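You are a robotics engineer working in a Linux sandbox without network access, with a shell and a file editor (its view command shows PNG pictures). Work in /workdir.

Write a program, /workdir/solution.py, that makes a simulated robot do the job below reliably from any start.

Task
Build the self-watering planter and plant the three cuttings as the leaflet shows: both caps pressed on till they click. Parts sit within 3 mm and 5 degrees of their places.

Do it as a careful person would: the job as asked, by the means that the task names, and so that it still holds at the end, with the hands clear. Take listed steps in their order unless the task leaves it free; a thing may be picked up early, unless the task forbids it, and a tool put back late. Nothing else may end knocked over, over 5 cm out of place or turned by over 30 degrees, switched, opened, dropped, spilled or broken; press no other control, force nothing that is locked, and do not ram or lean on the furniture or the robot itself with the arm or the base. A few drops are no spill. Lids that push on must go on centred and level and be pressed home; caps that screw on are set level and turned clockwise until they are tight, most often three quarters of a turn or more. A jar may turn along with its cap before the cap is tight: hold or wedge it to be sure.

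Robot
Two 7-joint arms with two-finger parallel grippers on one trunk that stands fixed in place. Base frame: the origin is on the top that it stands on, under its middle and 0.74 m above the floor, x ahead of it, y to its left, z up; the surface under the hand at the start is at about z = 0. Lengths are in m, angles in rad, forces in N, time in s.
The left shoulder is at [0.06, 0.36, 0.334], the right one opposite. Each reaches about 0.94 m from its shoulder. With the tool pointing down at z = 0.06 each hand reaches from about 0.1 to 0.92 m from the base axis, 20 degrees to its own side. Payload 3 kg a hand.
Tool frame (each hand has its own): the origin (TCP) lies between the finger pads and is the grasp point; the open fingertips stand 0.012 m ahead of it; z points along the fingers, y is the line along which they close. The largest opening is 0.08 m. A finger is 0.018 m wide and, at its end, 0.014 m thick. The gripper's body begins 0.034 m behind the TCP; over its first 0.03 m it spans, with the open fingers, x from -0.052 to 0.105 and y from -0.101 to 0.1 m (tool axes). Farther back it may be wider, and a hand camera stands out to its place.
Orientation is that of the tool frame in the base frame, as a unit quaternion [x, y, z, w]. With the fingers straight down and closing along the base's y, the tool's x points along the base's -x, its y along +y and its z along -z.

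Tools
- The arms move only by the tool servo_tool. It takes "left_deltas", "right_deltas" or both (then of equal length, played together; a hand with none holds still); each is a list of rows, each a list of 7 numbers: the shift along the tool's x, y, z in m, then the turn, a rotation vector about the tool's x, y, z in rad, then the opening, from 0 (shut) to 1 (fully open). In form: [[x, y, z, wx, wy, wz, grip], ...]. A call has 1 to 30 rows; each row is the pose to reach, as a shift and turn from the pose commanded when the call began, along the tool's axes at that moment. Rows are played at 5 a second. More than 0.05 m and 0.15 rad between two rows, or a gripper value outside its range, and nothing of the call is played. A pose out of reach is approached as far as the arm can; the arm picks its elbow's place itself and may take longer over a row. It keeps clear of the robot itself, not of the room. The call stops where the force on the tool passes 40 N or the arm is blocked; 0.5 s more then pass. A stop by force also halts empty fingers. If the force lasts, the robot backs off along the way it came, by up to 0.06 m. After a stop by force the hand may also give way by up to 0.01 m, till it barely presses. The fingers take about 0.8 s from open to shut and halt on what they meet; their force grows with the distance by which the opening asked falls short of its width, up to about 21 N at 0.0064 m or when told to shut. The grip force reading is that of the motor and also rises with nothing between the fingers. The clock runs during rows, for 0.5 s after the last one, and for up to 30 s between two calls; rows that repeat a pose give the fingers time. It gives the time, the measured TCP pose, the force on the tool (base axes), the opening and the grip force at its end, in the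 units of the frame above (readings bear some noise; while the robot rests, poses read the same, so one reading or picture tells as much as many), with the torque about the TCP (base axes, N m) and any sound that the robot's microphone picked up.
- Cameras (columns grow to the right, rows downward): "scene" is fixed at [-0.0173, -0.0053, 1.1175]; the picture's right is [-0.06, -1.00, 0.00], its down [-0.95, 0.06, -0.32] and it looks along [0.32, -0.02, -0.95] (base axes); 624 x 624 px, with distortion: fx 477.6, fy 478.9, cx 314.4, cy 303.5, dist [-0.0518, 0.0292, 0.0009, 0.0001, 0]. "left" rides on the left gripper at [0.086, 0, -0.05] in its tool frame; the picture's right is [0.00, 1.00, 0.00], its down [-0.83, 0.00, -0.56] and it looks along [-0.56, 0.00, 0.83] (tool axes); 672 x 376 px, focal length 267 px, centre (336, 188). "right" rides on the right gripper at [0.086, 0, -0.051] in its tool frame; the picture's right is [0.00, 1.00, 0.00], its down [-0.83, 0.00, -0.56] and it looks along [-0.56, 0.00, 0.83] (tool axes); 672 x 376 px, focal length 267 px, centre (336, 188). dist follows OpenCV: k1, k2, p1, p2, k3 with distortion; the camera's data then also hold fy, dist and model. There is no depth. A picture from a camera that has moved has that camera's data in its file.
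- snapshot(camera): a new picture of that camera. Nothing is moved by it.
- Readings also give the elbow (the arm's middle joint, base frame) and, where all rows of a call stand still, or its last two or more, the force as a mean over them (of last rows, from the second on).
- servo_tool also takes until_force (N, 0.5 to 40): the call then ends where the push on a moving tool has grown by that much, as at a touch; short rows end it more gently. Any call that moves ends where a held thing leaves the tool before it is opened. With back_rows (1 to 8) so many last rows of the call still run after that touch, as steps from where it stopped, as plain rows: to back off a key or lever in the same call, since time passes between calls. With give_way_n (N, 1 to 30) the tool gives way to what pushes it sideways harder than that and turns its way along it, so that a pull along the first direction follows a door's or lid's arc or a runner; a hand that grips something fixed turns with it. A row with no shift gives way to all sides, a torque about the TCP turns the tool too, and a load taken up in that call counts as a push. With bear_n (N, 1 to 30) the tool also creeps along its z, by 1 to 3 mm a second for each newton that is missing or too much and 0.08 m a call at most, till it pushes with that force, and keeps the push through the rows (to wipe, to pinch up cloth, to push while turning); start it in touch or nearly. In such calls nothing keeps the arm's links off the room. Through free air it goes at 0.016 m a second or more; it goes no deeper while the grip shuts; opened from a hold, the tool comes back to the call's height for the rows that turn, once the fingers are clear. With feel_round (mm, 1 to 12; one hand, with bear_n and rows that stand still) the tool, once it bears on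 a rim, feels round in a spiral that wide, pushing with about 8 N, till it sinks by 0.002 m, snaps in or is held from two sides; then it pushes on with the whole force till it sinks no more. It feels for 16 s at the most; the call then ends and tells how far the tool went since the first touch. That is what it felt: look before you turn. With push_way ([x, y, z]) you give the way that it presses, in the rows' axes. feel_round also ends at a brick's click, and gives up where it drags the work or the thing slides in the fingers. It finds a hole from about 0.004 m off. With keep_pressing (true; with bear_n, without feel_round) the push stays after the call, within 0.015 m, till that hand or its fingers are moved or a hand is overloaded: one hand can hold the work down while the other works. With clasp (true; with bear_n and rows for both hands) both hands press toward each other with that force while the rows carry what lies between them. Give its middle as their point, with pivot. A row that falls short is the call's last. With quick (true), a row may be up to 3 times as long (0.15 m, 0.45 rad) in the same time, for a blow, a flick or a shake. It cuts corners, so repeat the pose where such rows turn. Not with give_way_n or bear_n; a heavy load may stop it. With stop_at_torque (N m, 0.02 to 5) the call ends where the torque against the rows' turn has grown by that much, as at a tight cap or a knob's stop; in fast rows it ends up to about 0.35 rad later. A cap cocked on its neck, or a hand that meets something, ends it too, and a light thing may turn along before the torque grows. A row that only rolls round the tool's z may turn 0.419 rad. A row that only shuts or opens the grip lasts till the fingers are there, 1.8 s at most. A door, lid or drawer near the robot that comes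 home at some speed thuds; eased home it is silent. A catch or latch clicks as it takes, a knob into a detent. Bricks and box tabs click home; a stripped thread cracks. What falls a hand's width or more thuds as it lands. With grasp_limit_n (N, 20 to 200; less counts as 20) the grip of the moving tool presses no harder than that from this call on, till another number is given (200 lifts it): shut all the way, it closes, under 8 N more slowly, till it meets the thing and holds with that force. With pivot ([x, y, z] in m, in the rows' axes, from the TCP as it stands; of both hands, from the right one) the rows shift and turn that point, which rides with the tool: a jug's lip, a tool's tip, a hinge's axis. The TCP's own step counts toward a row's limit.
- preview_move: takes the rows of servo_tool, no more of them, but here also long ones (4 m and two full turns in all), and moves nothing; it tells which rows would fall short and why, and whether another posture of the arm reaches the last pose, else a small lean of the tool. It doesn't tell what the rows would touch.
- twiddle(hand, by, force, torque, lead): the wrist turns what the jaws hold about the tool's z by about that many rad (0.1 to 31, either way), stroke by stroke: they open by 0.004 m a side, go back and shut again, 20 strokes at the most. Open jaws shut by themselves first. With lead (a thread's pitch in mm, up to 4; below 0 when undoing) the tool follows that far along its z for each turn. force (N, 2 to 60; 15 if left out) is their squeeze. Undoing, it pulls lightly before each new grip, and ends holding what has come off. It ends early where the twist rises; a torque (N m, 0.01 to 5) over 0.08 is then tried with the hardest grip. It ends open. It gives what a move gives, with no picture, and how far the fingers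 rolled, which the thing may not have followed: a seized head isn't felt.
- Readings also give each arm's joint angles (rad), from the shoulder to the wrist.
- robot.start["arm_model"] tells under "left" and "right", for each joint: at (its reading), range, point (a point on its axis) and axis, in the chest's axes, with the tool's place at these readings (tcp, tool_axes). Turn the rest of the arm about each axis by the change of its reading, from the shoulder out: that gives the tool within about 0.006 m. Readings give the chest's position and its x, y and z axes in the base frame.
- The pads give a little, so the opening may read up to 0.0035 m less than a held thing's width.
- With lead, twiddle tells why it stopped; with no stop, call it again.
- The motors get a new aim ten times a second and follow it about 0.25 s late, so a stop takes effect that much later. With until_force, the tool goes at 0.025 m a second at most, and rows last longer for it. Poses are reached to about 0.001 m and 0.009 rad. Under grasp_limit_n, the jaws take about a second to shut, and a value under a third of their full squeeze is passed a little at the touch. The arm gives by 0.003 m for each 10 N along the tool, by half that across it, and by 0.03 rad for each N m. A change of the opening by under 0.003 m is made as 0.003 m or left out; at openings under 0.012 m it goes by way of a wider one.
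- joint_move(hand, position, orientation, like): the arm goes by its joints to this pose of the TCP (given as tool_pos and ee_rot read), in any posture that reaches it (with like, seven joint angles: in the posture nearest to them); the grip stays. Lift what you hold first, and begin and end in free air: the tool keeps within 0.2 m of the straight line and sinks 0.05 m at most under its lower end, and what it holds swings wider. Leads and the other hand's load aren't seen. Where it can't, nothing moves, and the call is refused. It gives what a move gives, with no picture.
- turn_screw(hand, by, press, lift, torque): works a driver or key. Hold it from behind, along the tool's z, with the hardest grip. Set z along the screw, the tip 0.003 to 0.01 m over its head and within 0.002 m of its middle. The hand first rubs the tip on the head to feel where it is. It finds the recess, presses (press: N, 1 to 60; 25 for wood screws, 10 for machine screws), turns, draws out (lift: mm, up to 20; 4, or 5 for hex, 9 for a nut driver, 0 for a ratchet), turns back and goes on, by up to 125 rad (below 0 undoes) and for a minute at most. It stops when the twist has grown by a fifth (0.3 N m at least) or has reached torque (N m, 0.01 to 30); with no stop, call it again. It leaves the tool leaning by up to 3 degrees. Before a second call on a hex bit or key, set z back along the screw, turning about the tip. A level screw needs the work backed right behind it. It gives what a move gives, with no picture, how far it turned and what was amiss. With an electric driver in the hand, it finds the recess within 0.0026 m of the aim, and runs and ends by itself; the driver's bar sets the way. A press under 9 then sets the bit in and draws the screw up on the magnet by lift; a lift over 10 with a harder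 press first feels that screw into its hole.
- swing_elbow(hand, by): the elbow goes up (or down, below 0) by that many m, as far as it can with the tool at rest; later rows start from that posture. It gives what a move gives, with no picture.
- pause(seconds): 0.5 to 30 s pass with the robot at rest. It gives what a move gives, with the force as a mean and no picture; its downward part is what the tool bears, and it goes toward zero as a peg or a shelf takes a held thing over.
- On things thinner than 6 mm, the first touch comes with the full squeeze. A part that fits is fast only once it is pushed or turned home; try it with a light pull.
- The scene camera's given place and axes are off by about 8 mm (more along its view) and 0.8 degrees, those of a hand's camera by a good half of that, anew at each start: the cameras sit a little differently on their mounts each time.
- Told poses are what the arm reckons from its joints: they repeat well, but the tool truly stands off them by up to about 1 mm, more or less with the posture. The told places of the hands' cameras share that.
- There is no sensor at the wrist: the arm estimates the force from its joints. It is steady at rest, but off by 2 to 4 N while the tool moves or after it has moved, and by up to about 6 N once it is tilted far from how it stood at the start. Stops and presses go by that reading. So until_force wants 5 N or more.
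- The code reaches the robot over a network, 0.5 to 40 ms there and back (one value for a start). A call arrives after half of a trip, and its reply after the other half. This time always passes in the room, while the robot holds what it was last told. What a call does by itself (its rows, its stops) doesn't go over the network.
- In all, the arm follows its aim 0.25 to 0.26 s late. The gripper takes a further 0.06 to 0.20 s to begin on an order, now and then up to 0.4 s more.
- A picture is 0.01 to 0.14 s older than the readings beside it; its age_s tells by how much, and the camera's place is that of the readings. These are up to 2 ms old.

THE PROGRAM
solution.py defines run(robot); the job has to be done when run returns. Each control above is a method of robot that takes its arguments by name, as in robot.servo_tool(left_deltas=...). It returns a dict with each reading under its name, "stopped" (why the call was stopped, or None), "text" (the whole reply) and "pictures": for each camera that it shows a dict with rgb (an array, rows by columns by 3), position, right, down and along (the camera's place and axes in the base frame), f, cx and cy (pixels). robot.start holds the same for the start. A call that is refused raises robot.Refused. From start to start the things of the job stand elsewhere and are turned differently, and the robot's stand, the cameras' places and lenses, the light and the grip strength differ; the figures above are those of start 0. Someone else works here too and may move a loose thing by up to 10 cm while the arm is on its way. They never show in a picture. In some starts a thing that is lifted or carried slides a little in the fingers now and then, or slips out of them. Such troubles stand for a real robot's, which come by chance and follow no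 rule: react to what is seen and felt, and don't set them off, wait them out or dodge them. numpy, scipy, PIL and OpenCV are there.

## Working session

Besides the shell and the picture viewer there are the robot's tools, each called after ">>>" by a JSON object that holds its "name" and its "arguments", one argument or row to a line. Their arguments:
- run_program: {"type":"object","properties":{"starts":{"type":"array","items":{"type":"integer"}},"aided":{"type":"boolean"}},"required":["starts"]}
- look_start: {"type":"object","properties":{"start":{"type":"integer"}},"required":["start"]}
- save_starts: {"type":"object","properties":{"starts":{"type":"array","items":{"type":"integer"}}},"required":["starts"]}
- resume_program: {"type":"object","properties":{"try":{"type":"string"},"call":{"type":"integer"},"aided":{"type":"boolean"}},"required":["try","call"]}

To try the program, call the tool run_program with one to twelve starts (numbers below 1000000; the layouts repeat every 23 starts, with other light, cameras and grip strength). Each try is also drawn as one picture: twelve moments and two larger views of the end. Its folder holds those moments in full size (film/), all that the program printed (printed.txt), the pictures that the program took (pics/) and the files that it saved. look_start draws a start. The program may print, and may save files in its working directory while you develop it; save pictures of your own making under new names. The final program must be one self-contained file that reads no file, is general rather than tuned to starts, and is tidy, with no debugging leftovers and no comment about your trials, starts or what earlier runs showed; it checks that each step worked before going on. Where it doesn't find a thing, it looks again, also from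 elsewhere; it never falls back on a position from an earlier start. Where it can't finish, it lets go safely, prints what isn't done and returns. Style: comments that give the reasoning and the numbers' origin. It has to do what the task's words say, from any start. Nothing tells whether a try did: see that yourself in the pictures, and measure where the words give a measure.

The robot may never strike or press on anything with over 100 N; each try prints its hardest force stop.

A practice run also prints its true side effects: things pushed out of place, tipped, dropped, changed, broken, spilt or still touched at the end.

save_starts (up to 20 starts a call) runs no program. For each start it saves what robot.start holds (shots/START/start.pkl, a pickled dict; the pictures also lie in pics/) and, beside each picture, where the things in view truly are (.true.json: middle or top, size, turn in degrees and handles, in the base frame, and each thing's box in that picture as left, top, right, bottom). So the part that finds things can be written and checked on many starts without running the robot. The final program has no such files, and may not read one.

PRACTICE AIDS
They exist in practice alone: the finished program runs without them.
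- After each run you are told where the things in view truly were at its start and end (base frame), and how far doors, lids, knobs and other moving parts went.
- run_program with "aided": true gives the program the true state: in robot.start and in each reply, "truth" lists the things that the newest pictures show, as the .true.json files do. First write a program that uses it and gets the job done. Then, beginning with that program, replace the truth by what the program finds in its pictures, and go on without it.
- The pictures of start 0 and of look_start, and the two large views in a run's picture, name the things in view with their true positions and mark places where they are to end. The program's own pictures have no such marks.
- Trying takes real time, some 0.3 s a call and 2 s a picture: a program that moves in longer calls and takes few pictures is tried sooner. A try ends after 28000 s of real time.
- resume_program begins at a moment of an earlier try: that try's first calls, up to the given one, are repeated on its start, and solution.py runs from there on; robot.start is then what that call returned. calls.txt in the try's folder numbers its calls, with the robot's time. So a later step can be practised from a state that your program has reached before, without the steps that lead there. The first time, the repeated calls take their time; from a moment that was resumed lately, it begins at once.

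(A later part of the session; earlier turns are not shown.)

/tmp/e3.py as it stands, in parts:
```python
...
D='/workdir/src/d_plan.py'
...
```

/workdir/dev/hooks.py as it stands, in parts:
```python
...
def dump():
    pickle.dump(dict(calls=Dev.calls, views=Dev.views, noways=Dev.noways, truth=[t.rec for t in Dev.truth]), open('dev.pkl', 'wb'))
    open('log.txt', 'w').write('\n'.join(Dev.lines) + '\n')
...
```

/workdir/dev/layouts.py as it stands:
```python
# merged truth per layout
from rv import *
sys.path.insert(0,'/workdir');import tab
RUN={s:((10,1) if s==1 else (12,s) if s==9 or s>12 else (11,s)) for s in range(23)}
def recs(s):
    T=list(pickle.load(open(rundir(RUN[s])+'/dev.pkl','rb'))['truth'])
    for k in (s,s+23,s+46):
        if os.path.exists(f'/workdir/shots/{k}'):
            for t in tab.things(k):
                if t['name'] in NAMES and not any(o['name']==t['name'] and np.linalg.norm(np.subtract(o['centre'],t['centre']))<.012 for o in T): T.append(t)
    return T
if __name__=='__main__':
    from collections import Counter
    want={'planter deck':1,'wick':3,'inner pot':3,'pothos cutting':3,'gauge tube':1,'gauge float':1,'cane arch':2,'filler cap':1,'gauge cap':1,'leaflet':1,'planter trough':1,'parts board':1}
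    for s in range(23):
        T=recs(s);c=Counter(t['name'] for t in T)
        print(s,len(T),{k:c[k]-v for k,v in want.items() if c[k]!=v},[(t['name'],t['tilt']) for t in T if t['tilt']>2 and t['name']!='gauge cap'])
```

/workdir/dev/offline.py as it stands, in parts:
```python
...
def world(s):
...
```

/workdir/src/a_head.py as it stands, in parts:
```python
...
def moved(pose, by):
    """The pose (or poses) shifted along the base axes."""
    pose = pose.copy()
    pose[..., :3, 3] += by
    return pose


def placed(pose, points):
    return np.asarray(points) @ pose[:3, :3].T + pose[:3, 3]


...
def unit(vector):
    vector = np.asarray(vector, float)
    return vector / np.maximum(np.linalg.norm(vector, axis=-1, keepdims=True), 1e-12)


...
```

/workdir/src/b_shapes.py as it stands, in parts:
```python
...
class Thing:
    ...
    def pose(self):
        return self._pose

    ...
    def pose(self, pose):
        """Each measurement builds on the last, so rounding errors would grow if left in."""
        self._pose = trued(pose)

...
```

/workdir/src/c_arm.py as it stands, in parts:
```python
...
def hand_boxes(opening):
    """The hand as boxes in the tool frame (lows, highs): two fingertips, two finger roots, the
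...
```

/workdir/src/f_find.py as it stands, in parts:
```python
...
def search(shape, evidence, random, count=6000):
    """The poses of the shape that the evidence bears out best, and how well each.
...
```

```bash
cd /workdir && export OMP_NUM_THREADS=1 && cat > /tmp/t5.py <<'EOF'
from offline import *
import re
P=world(1);L,R=P.arms
out=pickle.load(open('/workdir/runs/023_start1/probe.pkl','rb'))
BX='tipA tipB rootA rootB body back cam stalk handle'.split()
# hand surface points
def hand_pts(w):
    pts=[];ids=[]
    for k,(lo,hi) in enumerate(zip(*hand_boxes(w))):
        g=np.stack(np.meshgrid(*[np.linspace(a,b,max(int((b-a)/.004),2)) for a,b in zip(lo,hi)],indexing='ij'),-1).reshape(-1,3)
        g=g[(np.isclose(g,lo)|np.isclose(g,hi)).any(1)];pts.append(g);ids+=[k]*len(g)
    return np.vstack(pts),np.array(ids)
HP,ID=hand_pts(.08);D=[]
for o in out:
    m=re.search(r'fall short: row (\d+).*?\(row \d+: (.*?); short by ([\d.]+) m and ([\d.]+)',o['text'])
    if not m or int(m[1])<=5: continue
    row=int(m[1])-1;pose=o['path'][row];pr=o['path'][row-1];sb=float(m[3])
    if float(m[4])>.03 or sb>.012: continue
    b=moved(pose,unit(pr[:3,3]-pose[:3,3])*sb)
    pts=placed(b,HP)-L.base;r=np.hypot(*pts[:,:2].T);ok=pts[:,2]<.15
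    if 'body' in m[2] and ok.any():
        k=np.flatnonzero(ok)[r[ok].argmin()];D.append((np.degrees(np.arctan2(pts[k,1],pts[k,0])),r[k]*1e3,pts[k,2]*1e3,BX[ID[k]],HP[k]*1e3,b))
pickle.dump(D,open('/tmp/D.pkl','wb'))
print(len(D))
for d in sorted(D,key=lambda d:d[0]): print(f'{d[0]:.0f}d r{d[1]:.0f} z{d[2]:.0f} {d[3]}',end=' | ')
EOF
./py /tmp/t5.py
```

```text
101
-91d r95 z139 handle | -71d r97 z106 body | -71d r103 z142 rootA | -71d r100 z150 body | -67d r102 z97 cam | -66d r106 z36 tipA | -65d r107 z53 body | -65d r95 z134 cam | -65d r96 z126 cam | -64d r97 z115 cam | -62d r106 z127 body | -62d r97 z118 cam | -62d r104 z90 back | -61d r94 z120 body | -60d r101 z89 cam | -59d r96 z120 cam | -57d r96 z98 body | -55d r146 z67 handle | -54d r93 z134 cam | -54d r101 z142 body | -53d r99 z68 body | -53d r98 z112 cam | -52d r98 z69 body | -52d r104 z88 back | -51d r103 z69 body | -51d r95 z131 cam | -50d r67 z143 handle | -50d r96 z69 body | -49d r103 z67 body | -49d r104 z140 handle | -48d r101 z148 body | -48d r101 z51 body | -47d r105 z150 tipB | -47d r104 z148 back | -47d r98 z126 body | -46d r68 z149 handle | -46d r98 z69 body | -42d r93 z139 cam | -42d r94 z135 cam | -42d r100 z149 cam | -41d r101 z49 body | -40d r91 z137 handle | -39d r105 z138 tipB | -39d r100 z125 cam | -39d r102 z73 cam | -39d r107 z147 tipA | -38d r99 z139 body | -38d r102 z139 body | -38d r103 z88 back | -37d r99 z69 body | -37d r93 z131 cam | -37d r93 z135 cam | -36d r82 z146 handle | -36d r107 z112 body | -36d r63 z142 handle | -36d r99 z102 cam | -35d r97 z117 body | -34d r104 z119 tipB | -34d r66 z147 handle | -33d r100 z120 body | -33d r105 z132 tipA | -32d r104 z96 back | -32d r105 z74 tipA | -31d r93 z135 cam | -31d r100 z84 body | -31d r102 z76 cam | -30d r84 z73 handle | -30d r94 z141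 cam | -29d r96 z68 body | -29d r98 z51 body | -29d r93 z137 cam | -29d r107 z107 body | -28d r105 z112 cam | -28d r107 z98 body | -28d r98 z136 body | -27d r104 z132 tipB | -26d r95 z147 cam | -26d r104 z108 tipB | -26d r102 z104 cam | -25d r104 z84 body | -24d r97 z68 body | -23d r98 z67 body | -21d r98 z85 cam | -21d r104 z93 back | -20d r81 z148 cam | -17d r100 z121 cam | -16d r100 z90 cam | -15d r103 z134 tipA | -14d r101 z103 cam | -13d r99 z106 body | -12d r102 z51 tipB | -10d r100 z64 body | -8d r96 z118 body | -8d r93 z121 body | -0d r96 z132 cam | 1d r93 z80 body | 3d r96 z127 body | 3d r93 z111 body | 8d r91 z139 body | 12d r94 z146 body | 13d r90 z139 body | 
```

```bash
cd /workdir && ls && wc -l src/*.py && ls bak runs | tail -40
```

```text
bak
build
dev
pics
py
runs
shots
solution.py
src
start0
tab.py
   140 src/a_head.py
   272 src/b_shapes.py
   228 src/c_arm.py
   666 src/d_plan.py
   298 src/e_view.py
   223 src/f_find.py
   241 src/g_crew.py
   414 src/h_job.py
  2482 total
017_start12
017_start14
017_start15
017_start2
017_start7
017_start9
018_start14
019_start15
019_start17
019_start18
019_start2
019_start22
019_start7
019_start9
020_start2
021_start0
021_start15
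021_start17
021_start3
021_start4
021_start5
021_start6
021_start9
022_start1
022_start10
022_start12
022_start13
022_start16
022_start19
022_start20
022_start8
023_start1
024_start24
024_start25
024_start30
024_start32
024_start33
024_start34
024_start37
024_start38
```

```bash
cd /workdir && cat src/a_head.py src/b_shapes.py src/c_arm.py
```

```text
"""Builds the self-watering planter of the leaflet with two arms and their hand cameras.

The hands first photograph the whole table, calibrate their cameras on the trough and find
every part. Then the parts go in one by one, in the leaflet's order. Each is measured again from
close by, gripped, measured in the fingers, fed into its place with a force stop, and looked at
once it is released. A part that lies on its side, or that cannot be taken the way it has to go
in, is first stood on a free spot of the table.

Lengths are in m and angles in rad, except where a number is multiplied by MM or DEG. A pose is a
4 x 4 matrix. The parts' measures were taken from pictures of the parts.
"""
import re
from contextlib import suppress
from functools import cached_property, lru_cache

import cv2
import numpy as np
from scipy.ndimage import gaussian_filter1d, map_coordinates
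from scipy.spatial import ConvexHull, cKDTree
from scipy.spatial.distance import cdist
from scipy.spatial.transform import Rotation

MM = 0.001
DEG = np.pi / 180
UP = np.array([0.0, 0.0, 1.0])


class Trouble(Exception):
    """A step did not go as planned. The caller looks again and tries anew."""


class NoWay(Trouble):
    """An arm finds no free way to where it should go. It has not moved."""


class Blocked(Trouble):
    """An arm has met something, or cannot go on."""


class DeadEnd(Trouble):
    """Trying anew would not help."""


class Slip(Trouble):
    """The held thing has left this arm's fingers."""

    def __init__(self, arm):
        super().__init__(f"a part slipped out of the {arm.side} hand")
        self.arm = arm


# ----------------------------------------------------------------------------- poses

def pose_of(position=(0, 0, 0), rotation=None):
    pose = np.eye(4)
    pose[:3, 3] = position
    if rotation is not None:
        pose[:3, :3] = rotation
    return pose


def trued(pose):
    """The pose with its axes made exactly square."""
    return pose_of(pose[:3, 3], Rotation.from_matrix(pose[:3, :3]).as_matrix())


def turn(x=0.0, y=0.0, z=0.0):
    """The pose that turns by this rotation vector."""
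    return pose_of(rotation=cv2.Rodrigues(np.array([x, y, z], float))[0])


def turns_about(axis, angles):
    """The poses that turn by these angles about x (0), y (1) or z (2)."""
    poses = np.tile(np.eye(4), (len(angles), 1, 1))
    i, j = (axis + 1) % 3, (axis + 2) % 3
    poses[:, i, i] = poses[:, j, j] = np.cos(angles)
    poses[:, j, i], poses[:, i, j] = np.sin(angles), -np.sin(angles)
    return poses


def moved(pose, by):
    """The pose (or poses) shifted along the base axes."""
    pose = pose.copy()
    pose[..., :3, 3] += by
    return pose


def placed(pose, points):
    return np.asarray(points) @ pose[:3, :3].T + pose[:3, 3]


def inverse(pose):
    back = np.zeros_like(pose)
    back[..., :3, :3] = pose[..., :3, :3].swapaxes(-1, -2)
    back[..., :3, 3:] = -back[..., :3, :3] @ pose[..., :3, 3:]
    back[..., 3, 3] = 1
    return back


def rotation_vector(rotation):
    return Rotation.from_matrix(rotation).as_rotvec()


def unit(vector):
    vector = np.asarray(vector, float)
    return vector / np.maximum(np.linalg.norm(vector, axis=-1, keepdims=True), 1e-12)


def yaw_of(pose):
    return np.arctan2(pose[1, 0], pose[0, 0])


def tilt_of(pose):
    return np.arccos(np.clip(pose[2, 2], -1, 1))


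def wrapped(angle):
    return (angle + np.pi) % (2 * np.pi) - np.pi


def levelled(pose):
    """The upright pose on the table under this one."""
    return pose_of(pose[:3, 3] * [1, 1, 0]) @ turn(z=yaw_of(pose))


def gap_between(a, b):
    """How far apart two poses are, and by what angle."""
    return np.linalg.norm(a[:3, 3] - b[:3, 3]), np.linalg.norm(rotation_vector(a[:3, :3].T @ b[:3, :3]))


def between(a, b, share):
    """The pose that lies this share of the way from a to b."""
    twist = rotation_vector(a[:3, :3].T @ b[:3, :3])
    return moved(a @ turn(*(twist * share)), (b[:3, 3] - a[:3, 3]) * share)


def tool_pose(position, yaw=0.0, pitch=0.0):
    """Fingers down, the camera toward -x; then pitched about the line along which the fingers
    close (above 0 the camera rises over the TCP), and turned about the vertical."""
    return pose_of(position) @ turn(z=yaw) @ turn(y=pitch + np.pi)


# ----------------------------------------------------------------------------- the things' shapes

def ring(radius, middle, count=40):
    angles = np.arange(count) * 2 * np.pi / count
    return np.c_[radius * np.cos(angles), radius * np.sin(angles), np.zeros(count)] + middle


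class Piece:
    """A convex piece of a thing, given by its corners in mm."""

    def __init__(self, corners, colour=None):
        self.corners = np.asarray(corners, float) * MM
        self.colour = colour
        self.middle = self.corners.mean(0)
        self.extent = np.linalg.norm(self.corners - self.middle, axis=1).max()
        hull = ConvexHull(self.corners)
        self.faces = np.unique(hull.equations.round(5), axis=0)
        # Points over the surface, about 6 mm apart, for keeping clear of it.
        skin = []
        for triangle in self.corners[hull.simplices]:
            count = int(np.linalg.norm(triangle - triangle[[1, 2, 0]], axis=1).max() / 0.005) + 1
            i, j = np.triu_indices(count + 1)
            skin.append(np.c_[i, j - i, count - j] / count @ triangle)
        skin = np.vstack([self.corners, *skin])
        self.skin = skin[np.unique((skin / 0.006).round(), axis=0, return_index=True)[1]]

    def heights(self, points):
        """How far the points lie over each face."""
        return points @ self.faces[:, :3].T + self.faces[:, 3]

    def span(self, start, ends):
        """Where the lines from start (0) through ends (1) enter and leave the piece. A line
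        that misses it leaves before it enters."""
        rates = (ends - start) @ self.faces[:, :3].T
        meets = -self.heights(start) / np.where(np.abs(rates) < 1e-12, 1e-12, rates)
        return (np.where(rates < 0, meets, -np.inf).max(1),
                np.where(rates >= 0, meets, np.inf).min(1))


def lathed(*profile, at=(0, 0), colour=None):
    """A round piece from its (height, radius) pairs."""
    return Piece(np.vstack([ring(radius, [*at, height]) for height, radius in profile]), colour)


def block(xs, ys, zs):
    return Piece([[x, y, z] for x in xs for y in ys for z in zs])


def rod(start, end, radius):
    way = unit(np.subtract(end, start))
    across = np.array([[way[2], 0, -way[0]], [0, 1, 0], way])     # rods lie in the x-z plane
    section = ring(radius, [0, 0, 0], 20) @ across
    return Piece(np.vstack([section + start, section + end]))


def circle_mark(middle, radius, brighter):
    """A sharp round edge on a level face: its points, outward directions, and on which side it
    is brighter (1 inside, -1 outside, 0 unknown)."""
    count = int(np.clip(3 * radius, 20, 48))
    return ring(radius, middle, count) * MM, ring(1, [0, 0, 0], count), np.full(count, brighter)


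def line_mark(start, end, outward, count):
    return np.linspace(start, end, count) * MM, np.tile(outward, (count, 1)), np.ones(count)


class Grip:
    """A place to hold a thing by: a rod of this width through a point (mm). The pads' middles may
    lie up to leeway (mm, back and forth) along the rod from there. They close across the rod from
    any side or, where it is flat, along closing. On their way they may have to pass a wider spot.
    Second-best grips have a cost."""

    def __init__(self, point, width, leeway, along=UP, closing=None, passing=0, cost=0.0):
        self.point, self.width, self.leeway = np.array(point) * MM, width * MM, np.array(leeway) * MM
        self.openings = max(width, passing) * MM + np.array([0.014, 0.009])     # to take, to let go
        self.flat, self.cost = closing is not None, cost
        across = closing if self.flat else (0, 1, 0)
        self.frame = pose_of(self.point, np.array([np.cross(across, along), across, along]).T)

    def holds(self, side, lean, along, across):
        """The thing's poses in the tool frame, and their costs, for numbers from 0 to 1: from
        which side the pads close, how the fingers lean about that line, and how far off the best
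        spot the pads lie. They are 18 mm square, with their middles 2 mm ahead of the TCP."""
        side = 2 * np.pi * (np.floor(2 * side) / 2 if self.flat else side)
        lean, along, across = 2 * np.pi * lean, 2 * along - 1, 2 * across - 1
        brink = 0.007 * (np.abs(np.cos(lean)) + np.abs(np.sin(lean)))       # 2 mm inside their edge
        shifts = np.c_[brink * across, 0 * across, np.abs(along) * self.leeway[(along > 0).astype(int)]]
        pads = turns_about(2, side) @ moved(turns_about(1, lean), shifts)
        off = 0.6 * along ** 2 + across ** 2
        return inverse(self.frame @ pads @ pose_of([0, 0, -0.002])), self.cost + 0.7 * off + 0.6 * off ** 2


def end_grip(length):
    """A short round thing that lies can be taken by its two ends."""
    return Grip((0, 0, length / 2), length, (-4, 4), along=(1, 0, 0), closing=UP, cost=1)


class Shape:
    """A kind of thing. Its frame has z up and its origin under its middle as it stands.

    grips lists the best first. turns counts the ways that it may be turned about z in its place;
    0 for any way. A thing that is not outlined is measured by its marks alone. solid picks the
    points (mm) of its surface by which it is looked for.
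    """

    def __init__(self, name, colour, pieces, marks=(), grips=(), turns=0, outlined=True, solid=None):
        self.name, self.colour, self.pieces = name, colour, pieces
        self.marks = [np.concatenate(column) for column in zip(*marks)]
        self.grips, self.turns = grips, turns
        self.body = [piece for piece in pieces if piece.colour != "leaf"]
        self.outlined = pieces if outlined else []
        self.corners = np.vstack([piece.corners for piece in self.body])
        self.skin = np.vstack([piece.skin for piece in pieces])
        self.height = self.corners[:, 2].max()
        self.radius = np.linalg.norm(self.corners[:, :2], axis=1).max()
        self.width = np.ptp(self.corners[:, :2], axis=0).min()
        self.middle = np.array([0, 0, self.height / 2])
        # A part stands safely on the table if it is at least a sixth as wide as it is tall.
        self.stands = bool(grips) and self.width > self.height / 6
        self.extent = np.linalg.norm(self.skin - self.middle, axis=1).max()
        self.large = self.extent > 0.15
        # Probes lie a little inside it, where pictures from any side show its colour. The halo
        # lies a little outside, where they should not.
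        skin = np.vstack([piece.skin for piece in self.body])
        outward = np.vstack([piece.faces[piece.heights(piece.skin).argmax(1), :3] for piece in self.body])
        some = np.random.default_rng(0).permutation(np.flatnonzero(solid(skin / MM) if solid else skin[:, 2] > -1))
        count = int(np.clip(2000 * self.extent, 60, 200))
        self.probes = (skin - 0.0015 * outward)[some[:count]]
        if self.large:      # from above, all pictures show its colour over it and under it too
            some = some[np.abs(outward[some, 2]) < 0.9]
        halo, hull = (skin + 0.006 * outward)[some[:8 * count]], ConvexHull(self.corners).equations
        self.halo = halo[(halo @ hull[:, :3].T + hull[:, 3]).max(1) > 0.004][:count]

    @cached_property
    def sparse_skin(self):
        """Points of its skin, each as far as may be from those before: the first few will do for it."""
        chosen, apart = [], np.linalg.norm(self.skin - self.middle, axis=1)
        for _ in range(250):
            chosen.append(self.skin[apart.argmax()])
            apart = np.minimum(apart, np.linalg.norm(self.skin - chosen[-1], axis=1))
        return np.array(chosen)


PICK_LIFT = 0.045       # straight up out of the board's deepest hole (25 mm), with room to spare


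class Thing:
    def __init__(self, shape, pose):
        self.shape, self.pose = shape, pose
        self.held = False
        self.fitted = False     # sits in its place in the planter
        self.lift = PICK_LIFT   # how far straight up it has to be lifted from where it is
        self.lost = False       # it is not where its pose says
        self.sure = True        # its pose is, or was till it was lost, good enough to plan a grip
        self.set_here = False   # the robot itself has set it where it is
        self.clicked = False    # a cap that was heard to snap on
        self.presses = 0        # how often a cap was pressed in vain since it was set on
        self.early_moves = 3    # how often it may still be moved before its turn

    @property
    def pose(self):
        return self._pose

    @pose.setter
    def pose(self, pose):
        """Each measurement builds on the last, so rounding errors would grow if left in."""
        self._pose = trued(pose)

    @property
    def middle(self):
        return placed(self.pose, self.shape.middle)

    @property
    def bottom(self):
        return placed(self.pose, self.shape.corners)[:, 2].min()

    @property
    def standing(self):
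        return bool(tilt_of(self.pose) < 0.3)

    def set_down(self, spot, upright):
        """Its pose when set down on the spot, by the least turn: upright, or else on its side."""
        tilt = tilt_of(self.pose)
        wanted = 0 if upright else tilt if abs(tilt - np.pi / 2) < 0.3 else np.pi / 2
        hinge = unit(np.cross(UP, self.pose[:3, 2]) + [1e-6, 0, 0])
        pose = turn(*hinge * (wanted - tilt)) @ moved(self.pose, -self.middle)
        return moved(pose, spot - placed(pose, self.shape.corners)[:, 2].min() * UP)


# Places in the frame of the trough or the deck (mm): x runs toward the end with the gauge.
POT_PLACES = [(-115, -8), (-25, -8), (65, -8)]
GAUGE_PLACE = (140, -28)
FILLER_PLACE = (140, 28)
ARCH_PLACES = [(-105, 46), (35, 46)]
ARCH_SOCKETS = [(x + leg, y) for x, y in ARCH_PLACES for leg in (-45, 45)]

TROUGH = Shape("trough", "grey", [
    block((-175, 175), (-57, 57), (0, 5)),
    block((-180, 180), (-62.5, -57), (0, 60)), block((-180, 180), (57, 62.5), (0, 60)),
    block((-180, -174.5), (-57, 57), (0, 60)), block((174.5, 180), (-57, 57), (0, 60)),
    *[lathed((0, 11), (20, 11), at=place) for place in POT_PLACES]], marks=[
    *[circle_mark((*place, 20), 11.2, 1) for place in POT_PLACES],
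    *[circle_mark((*place, 20), 6.4, -1) for place in POT_PLACES],
    circle_mark((*GAUGE_PLACE, 18), 17.2, 1), circle_mark((*GAUGE_PLACE, 18), 11.6, -1)], outlined=False)

DECK_TOP = 12       # over the lower edge of the lip that drops into the trough
DECK = Shape("deck", "white", [
    block((-180, 180), (-62.5, 62.5), (8, DECK_TOP)), block((-173, 173), (-56, 56), (0, 8)),
    block((16, 24), (-33, 17), (DECK_TOP, 36)),
    lathed((DECK_TOP, 10.5), (25, 10.5), at=FILLER_PLACE),
    *[lathed((DECK_TOP, 8), (32, 8), at=place) for place in ARCH_SOCKETS]], marks=[
    *[line_mark((-176, side * 62.5, DECK_TOP), (176, side * 62.5, DECK_TOP), (0, side, 0), 60)
< truncated lines 355-373 >
...1)), lathed((82, 14), (86, 14))],
             marks=[circle_mark((0, 0, 95), 8, -1)],
             grips=[Grip((0, 0, 70), 22, (-20, 1), passing=28), Grip((0, 0, 86), 28, (-2, 3), cost=0.7)])
FLOAT = Shape("gauge float", "red", [
    lathed((0, 5), (2, 7), (30, 7), (35, 2.6)), lathed((35, 2.6), (83, 2.6)),
    lathed((83, 2.6), (87, 6), (102, 6), (105, 4))],
    grips=[Grip((0, 0, 103), 12, (-8, 3)), Grip((0, 0, 20), 14, (-6, 6), cost=1)])
GAUGE_CAP = Shape("gauge cap", "clear", [lathed((0, 15), (34, 15), (36, 14.5), (37.5, 13), (38, 11))],
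                  grips=[Grip((0, 0, 23), 30, (-8, 10)), end_grip(38)])
ARCH_LINE = [(-45, 0, 0), *[(-45 * np.cos(a), 0, 126 + 45 * np.sin(a))
                            for a in np.linspace(0, np.pi, 11)], (45, 0, 0)]
ARCH = Shape("cane arch", "cane", [rod(a, b, 4) for a, b in zip(ARCH_LINE, ARCH_LINE[1:])], grips=[
    Grip((0, 0, 170), 8, (-2, 2), along=(1, 0, 0), closing=(0, 1, 0)),
    *[Grip((x, 0, 110), 8, (-30, 10), cost=1) for x in (-45, 45)]], turns=2)
# Points round the edge of each leaf, from its stalk, and two on its midrib.
LOWER_LEAF = [
    (7.3, 2.9, 46.7), (7.9, -5.5, 47.4), (11.1, -11.1, 52.7), (16.4, -11.2, 57.9),
    (20.7, -9.8, 62.4), (25.4, -6.4, 65.4), (31.3, -1.7, 68.7), (37.9, 4.1, 72.1),
    (31.4, 9, 68.7), (24.2, 14.5, 64.9), (20.6, 16.3, 61.9), (15, 18, 56.9),
    (10.7, 17.3, 52.6), (8.3, 12.3, 48), (17.4, 3.4, 55.1), (26.7, 3.6, 62.6)]
UPPER_LEAF = [
    (-6.2, -5.2, 60.9), (-9.2, 5.5, 63), (-11.9, 9.1, 67.9), (-15.5, 8.7, 73.7),
    (-20.7, 5.5, 78.3), (-24.5, 0.9, 82), (-29.4, -5.2, 85.3), (-34.7, -12.1, 88.1),
    (-28.6, -15.1, 84.3), (-21.7, -18.4, 79.8), (-17.5, -19.4, 77.1), (-11.8, -20.8, 70.9),
    (-6.7, -18, 65.3), (-5.3, -14.2, 61.8), (-16, -6.9, 70.4), (-25, -8.9, 78.3)]
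CUTTING = Shape("cutting", "brown", [
    lathed((0, 15), (2, 16), (34, 19)), lathed((34, 5.8), (119, 5.8), (120, 5)),
    Piece(LOWER_LEAF, "leaf"), Piece(UPPER_LEAF, "leaf")],
    grips=[Grip((0, 0, 110), 12, (-8, 9))], turns=1)

# The board has recesses, 15 mm deep, for wicks, float, tube and cuttings, and four sockets.
BOARD_TOP = 20
RECESSES = [(-90, -95, 6.5), (-45, -95, 6.5), (0, -95, 6.5), (45, -95, 7.5), (95, -95, 11.5),
            (-85, -10, 17.7), (0, -10, 17.7), (85, -10, 17.7)]
BOARD = Shape("parts board", "wood", [
    block((-125, 125), (-115, 115), (0, BOARD_TOP)),
    *[lathed((BOARD_TOP, 7.5), (30, 7.5), at=(x, 85)) for x in (-107.5, -17.5, 17.5, 107.5)]],
    marks=[circle_mark((x, y, BOARD_TOP), radius, -1) for x, y, radius in RECESSES])
LEAFLET = Shape("leaflet", "print", [Piece([[x, y, z] for x in (-210, 210) for y, z in (
    (-96, 0), (96, 0), (54, 265), (60, 262))])], solid=lambda points: (points[:, 1] < 40) & (points[:, 2] < 5))


# ----------------------------------------------------------------------------- the arms

FULL_OPENING = 0.08
FINGERTIP = 0.012           # ahead of the TCP
CAMERA_LEAN = 34.3 * DEG    # at this pitch of the tool its camera looks straight down
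ROW_SHIFT, ROW_TURN, ROWS_PER_CALL = 0.048, 0.14, 30    # just inside servo_tool's limits
LONGEST_SWING = 0.9         # of a joint in one joint_move: the tool then strays little from a straight line


def hand_boxes(opening):
    """The hand as boxes in the tool frame (lows, highs): two fingertips, two finger roots, the
    body, the block on its back, the camera, its stalk and the handle on the wrist."""
    half = opening / 2 / MM
    boxes = np.array([
        [-9, half, -7, 9, half + 14, 12], [-9, -half - 14, -7, 9, -half, 12],
        [-11, half + 8, -34, 11, half + 26, -7], [-11, -half - 26, -34, 11, -half - 8, -7],
        [-20, -101, -112, 20, 101, -34], [-52, -17, -82, -20, 17, -44],
        [73, -16, -83, 108, 16, -47], [20, -6, -98, 76, 6, -68],
        [-80, -80, -158, 0, 0, -110]]) * MM
    return boxes[:, :3], boxes[:, 3:]


def camera_pose(picture):
    """A camera's frame has x to the right, y down and z along its view."""
    return trued(pose_of(picture["position"], np.array([picture["right"], picture["down"], picture["along"]]).T))


class Arm:
    """One arm: a model of its joints, and moves of its tool to poses in the base frame."""

    # Radii of the balls that link_balls sets along the arm: shoulder (2), upper arm (2),
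    # elbow (2), forearm (6), wrist (4).
    BALLS = np.array([65, 65, 60, 60, 60, 60, 60, 60, 45, 45, 50, 50, 55, 50, 50, 46]) * MM

    def __init__(self, robot, side):
        self.robot, self.side = robot, side
        model = robot.start["arm_model"][side]
        chest = pose_of(robot.start["chest position"], np.array(robot.start["chest axes"]).T)
        self.reference = np.array(model["at"])
        self.limits = np.array(model["range"])
        self.points = placed(chest, model["point"])
        self.axes = unit(np.array(model["axis"]) @ chest[:3, :3].T)
        self.crosses = np.cross(np.eye(3)[None], self.axes[:, None, :])
        self.tool = trued(chest @ pose_of(model["tcp"], np.array(model["tool_axes"]).T))
        self.base = np.array([*self.points[0, :2], 0.0])
        self.snapped = False            # a cap has been heard to snap
        self.read(robot.start)
        self.aim = self.pose            # the pose last commanded: rows count from it
        self.opening = FULL_OPENING     # the opening last asked for
        self.mounts = []
        self.note_mount(robot.start["pictures"][side])
        self.camera_error = np.eye(4)   # from the camera's told pose to its true one
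        self.gains = np.ones(3, np.float32)     # even out the camera's brightness and colour cast
        self.way = None                 # the Way that the hand is on; None in free air
        self.load = self.grip = self.origin = None      # the held thing, its Grip, the Place it came from
        self.hold = np.eye(4)           # the held thing's pose in the tool frame

    # -- model

    def forward(self, joints):
        """Tool poses, and the joints' points and axes, for rows of joint angles."""
        joints = np.atleast_2d(joints)
        rotation = np.tile(np.eye(3), (len(joints), 1, 1))
        shift = np.zeros((len(joints), 3))
        points, axes = [], []
        for j, cross in enumerate(self.crosses):
            points.append(rotation @ self.points[j] + shift)
            axes.append(rotation @ self.axes[j])
            angle = (joints[:, j] - self.reference[j])[:, None, None]
            rotation = rotation @ (np.eye(3) + np.sin(angle) * cross
                                   + (1 - np.cos(angle)) * (cross @ cross))
            shift = points[-1] - rotation @ self.points[j]
        poses = np.tile(np.eye(4), (len(joints), 1, 1))
        poses[:, :3, :3], poses[:, :3, 3] = rotation, shift
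        return poses @ self.tool, np.stack(points, 1), np.stack(axes, 1)

    def solve(self, poses, seeds, rounds=12):
        """Joint angles near the seeds that reach the poses, by damped least squares, and whether
        they do. The third joint, which swings the elbow out, stays as seeded."""
        poses = poses.reshape(-1, 4, 4)
        joints = np.array(np.broadcast_to(seeds, (len(poses), 7)), float)
        for _ in range(rounds):
            now, points, axes = self.forward(joints)
            twist = rotation_vector(poses[:, :3, :3] @ now[:, :3, :3].transpose(0, 2, 1))
            error = np.hstack([poses[:, :3, 3] - now[:, :3, 3], 0.3 * twist])
            slope = np.concatenate([np.cross(axes, now[:, None, :3, 3] - points), 0.3 * axes], 2)
            slope[:, 2] = 0
            normal = slope.transpose(0, 2, 1) @ slope + 1e-4 * np.eye(6)
            step = (slope @ np.linalg.solve(normal, error[..., None]))[..., 0]
            joints += step * 0.6 / np.maximum(np.abs(step).max(1, keepdims=True), 0.6)
            joints[:, :6] = joints[:, :6].clip(self.limits[:6, 0], self.limits[:6, 1])
        return joints, np.linalg.norm(error, axis=1) < 0.001

    def posture(self, poses, swing=0.0):
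        """Elbow-up joint angles for the poses, the third joint at swing, and whether they reach."""
        poses = poses.reshape(-1, 4, 4)
        wrist = poses[:, :3, 3] - 0.2 * poses[:, :3, 2] - self.base
        sign = np.sign(self.axes[0, 2])     # the two arms count their turns in opposite senses
        bearing = np.arctan2(wrist[:, 1], wrist[:, 0])
        seeds = np.tile([0, 0, 0, 2.2, 0, 1.3, 0], (len(poses), 1))
        seeds[:, 0], seeds[:, 2] = sign * bearing - swing, swing
        seeds[:, 6] = sign * (bearing - np.arctan2(-poses[:, 0, 1], poses[:, 1, 1]))
        joints, reached = self.solve(poses, seeds, rounds=20)
        middle = self.limits[6].mean()
        joints[:, 6] = middle + wrapped(joints[:, 6] - middle)
        return joints, reached

    def slack(self, joints):
        """How far each joint is from the nearer end of its range."""
        return np.minimum(joints - self.limits[:, 0], self.limits[:, 1] - joints)

    def link_balls(self, joints):
        """Tool poses, and the middles of the balls (see BALLS) that stand for the links."""
        poses, points, axes = self.forward(joints)
        shoulder, upper, elbow, wrist = (points[:, j] for j in (1, 2, 3, 4))
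        along = axes[:, 4] * np.sign(np.sum(axes[:, 4] * (wrist - elbow), 1, keepdims=True))
        return poses, np.stack([
            shoulder + 0.07 * axes[:, 1], shoulder - 0.07 * axes[:, 1],
            0.6 * shoulder + 0.4 * upper, 0.3 * shoulder + 0.7 * upper,
            elbow + 0.055 * axes[:, 3], elbow - 0.055 * axes[:, 3],
            wrist - 0.31 * along, wrist - 0.22 * along,
            wrist - 0.11 * along + 0.07 * axes[:, 5], wrist - 0.11 * along - 0.07 * axes[:, 5],
            wrist + 0.075 * axes[:, 5], wrist - 0.075 * axes[:, 5],
            wrist, *[poses[:, :3, 3] - back * poses[:, :3, 2] for back in (0.247, 0.197, 0.152)],
        ], 1)

    # -- moves

    def read(self, reply):
        rotation = Rotation.from_quat(reply[f"{self.side}_ee_rot"]).as_matrix()
        self.pose = pose_of(reply[f"{self.side}_tool_pos"], rotation)
        self.joints = np.array(reply[f"{self.side}_joint angles"])
        self.force = np.array(reply[f"{self.side}_force"])
        self.width = reply[f"{self.side}_gripper_width"]
        self.snapped |= bool(re.search(r"heard:.*(snap|click)", reply["text"]))
        self.reply = reply

    def note_mount(self, picture):
        """The camera's told pose in the tool frame, as a mean that evens out the readings' noise."""
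        self.mounts.append(inverse(self.pose) @ camera_pose(picture))
        self.mount = trued(np.mean(self.mounts[:12], 0))

    def rows(self, poses):
        back = inverse(self.aim)
        steps = [back @ pose for pose in poses]
        grip = self.opening / FULL_OPENING
        return {f"{self.side}_deltas": [
            [*s[:3, 3].tolist(), *rotation_vector(s[:3, :3]).tolist(), grip] for s in steps]}

    def play(self, poses, **options):
        """One call of servo_tool. Returns why it ended early, or None."""
        self.read(self.robot.servo_tool(**self.rows(poses), **options))
        stopped = self.reply["stopped"]
        if not stopped and "out of reach" in self.reply["text"]:
            stopped = "out of reach"
        strayed = np.linalg.norm(self.pose[:3, 3] - poses[-1][:3, 3]) > 0.004
        self.aim = self.pose if stopped or strayed or "bear_n" in options else poses[-1]
        if stopped and "left the tool" in stopped:
            raise Slip(self)
        return stopped

    def heed(self, stopped):
        """On a way that should be free, any early end is trouble."""
        if stopped:
            raise Slip(self) if "left the tool" in stopped else Blocked(f"the {self.side} hand was stopped: {stopped}")

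    def move(self, *poses, pace=1.0):
        """Through the poses, at this share of the top speed, easing in and out so that what is
        held does not turn in the pads."""
        knots = [self.aim, *poses]
        lengths = [max(*np.divide(gap_between(a, b), (ROW_SHIFT, ROW_TURN)), 1e-9) for a, b in zip(knots, knots[1:])]
        marks = np.r_[0, np.cumsum(lengths)] / pace
        # Long ways are cut into equal calls, each with half-speed first and last rows, and one
        # more in which the arm comes to rest.
        calls = int(np.ceil(marks[-1] / (ROWS_PER_CALL - 2)))
        for call in range(calls):
            steps = np.r_[0.5, np.ones(int(np.ceil(marks[-1] / calls)) - 1), 0.5, 0]
            shares = (call + np.cumsum(steps) / steps.sum()) / calls
            places = np.interp(shares * marks[-1], marks, np.arange(len(knots)))
            whole = np.minimum(places.astype(int), len(knots) - 2)
            self.heed(self.play([between(knots[k], knots[k + 1], place - k) for k, place in zip(whole, places)]))

    def push(self, shift, stride, force):
        """By this shift, stride a row, till the tool is pushed back with force. True if it was."""
        count = int(np.ceil(np.linalg.norm(shift) / stride))
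        poses = [moved(self.aim, shift * k / count) for k in range(1, count + 1)]
        for first in range(0, count, ROWS_PER_CALL):
            stopped = self.play(poses[first:first + ROWS_PER_CALL], until_force=force)
            if stopped:
                self.heed(stopped == "out of reach" and stopped)
                return True
        return False

    def lower(self, by, stride, force):
        return self.push(-by * UP, stride, force)

    def swing(self, like):
        """To this posture in a straight line of the joints, so that the elbow goes the planned way
        too. Where such a move is refused, rows take the tool along the same way."""
        poses = self.forward(np.linspace(self.joints, like, 12))[0]
        try:
            self.read(self.robot.joint_move(
                hand=self.side, position=poses[-1, :3, 3].tolist(), like=like.tolist(),
                orientation=Rotation.from_matrix(poses[-1, :3, :3]).as_quat().tolist()))
        except self.robot.Refused:
            self.move(*poses[1:], pace=0.7)
        else:
            self.aim = self.pose
            if np.abs(self.joints - like).max() > 0.08: note('  posture', self.side, (self.joints - like) / DEG, like)  # DEV
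            self.heed(self.reply["stopped"])

    def follow(self, postures):
        """Through the postures. If something is in the way, the arm goes back the way it came."""
        for start, end in zip([self.joints, *postures], postures):
            swings = np.linspace(start, end, int(np.abs(end - start).max() / LONGEST_SWING) + 2)
            for before, like in zip(swings, swings[1:]):
                try:
                    self.swing(like)
                except Blocked:
                    self.swing(before)
                    raise

    def set_opening(self, opening, **options):
        """The fingers take up to 0.6 s to begin and 0.8 s for their whole way: 7 rows."""
        self.opening = float(np.clip(opening, 0, FULL_OPENING))
        self.play([self.aim] * 7, **options)
```

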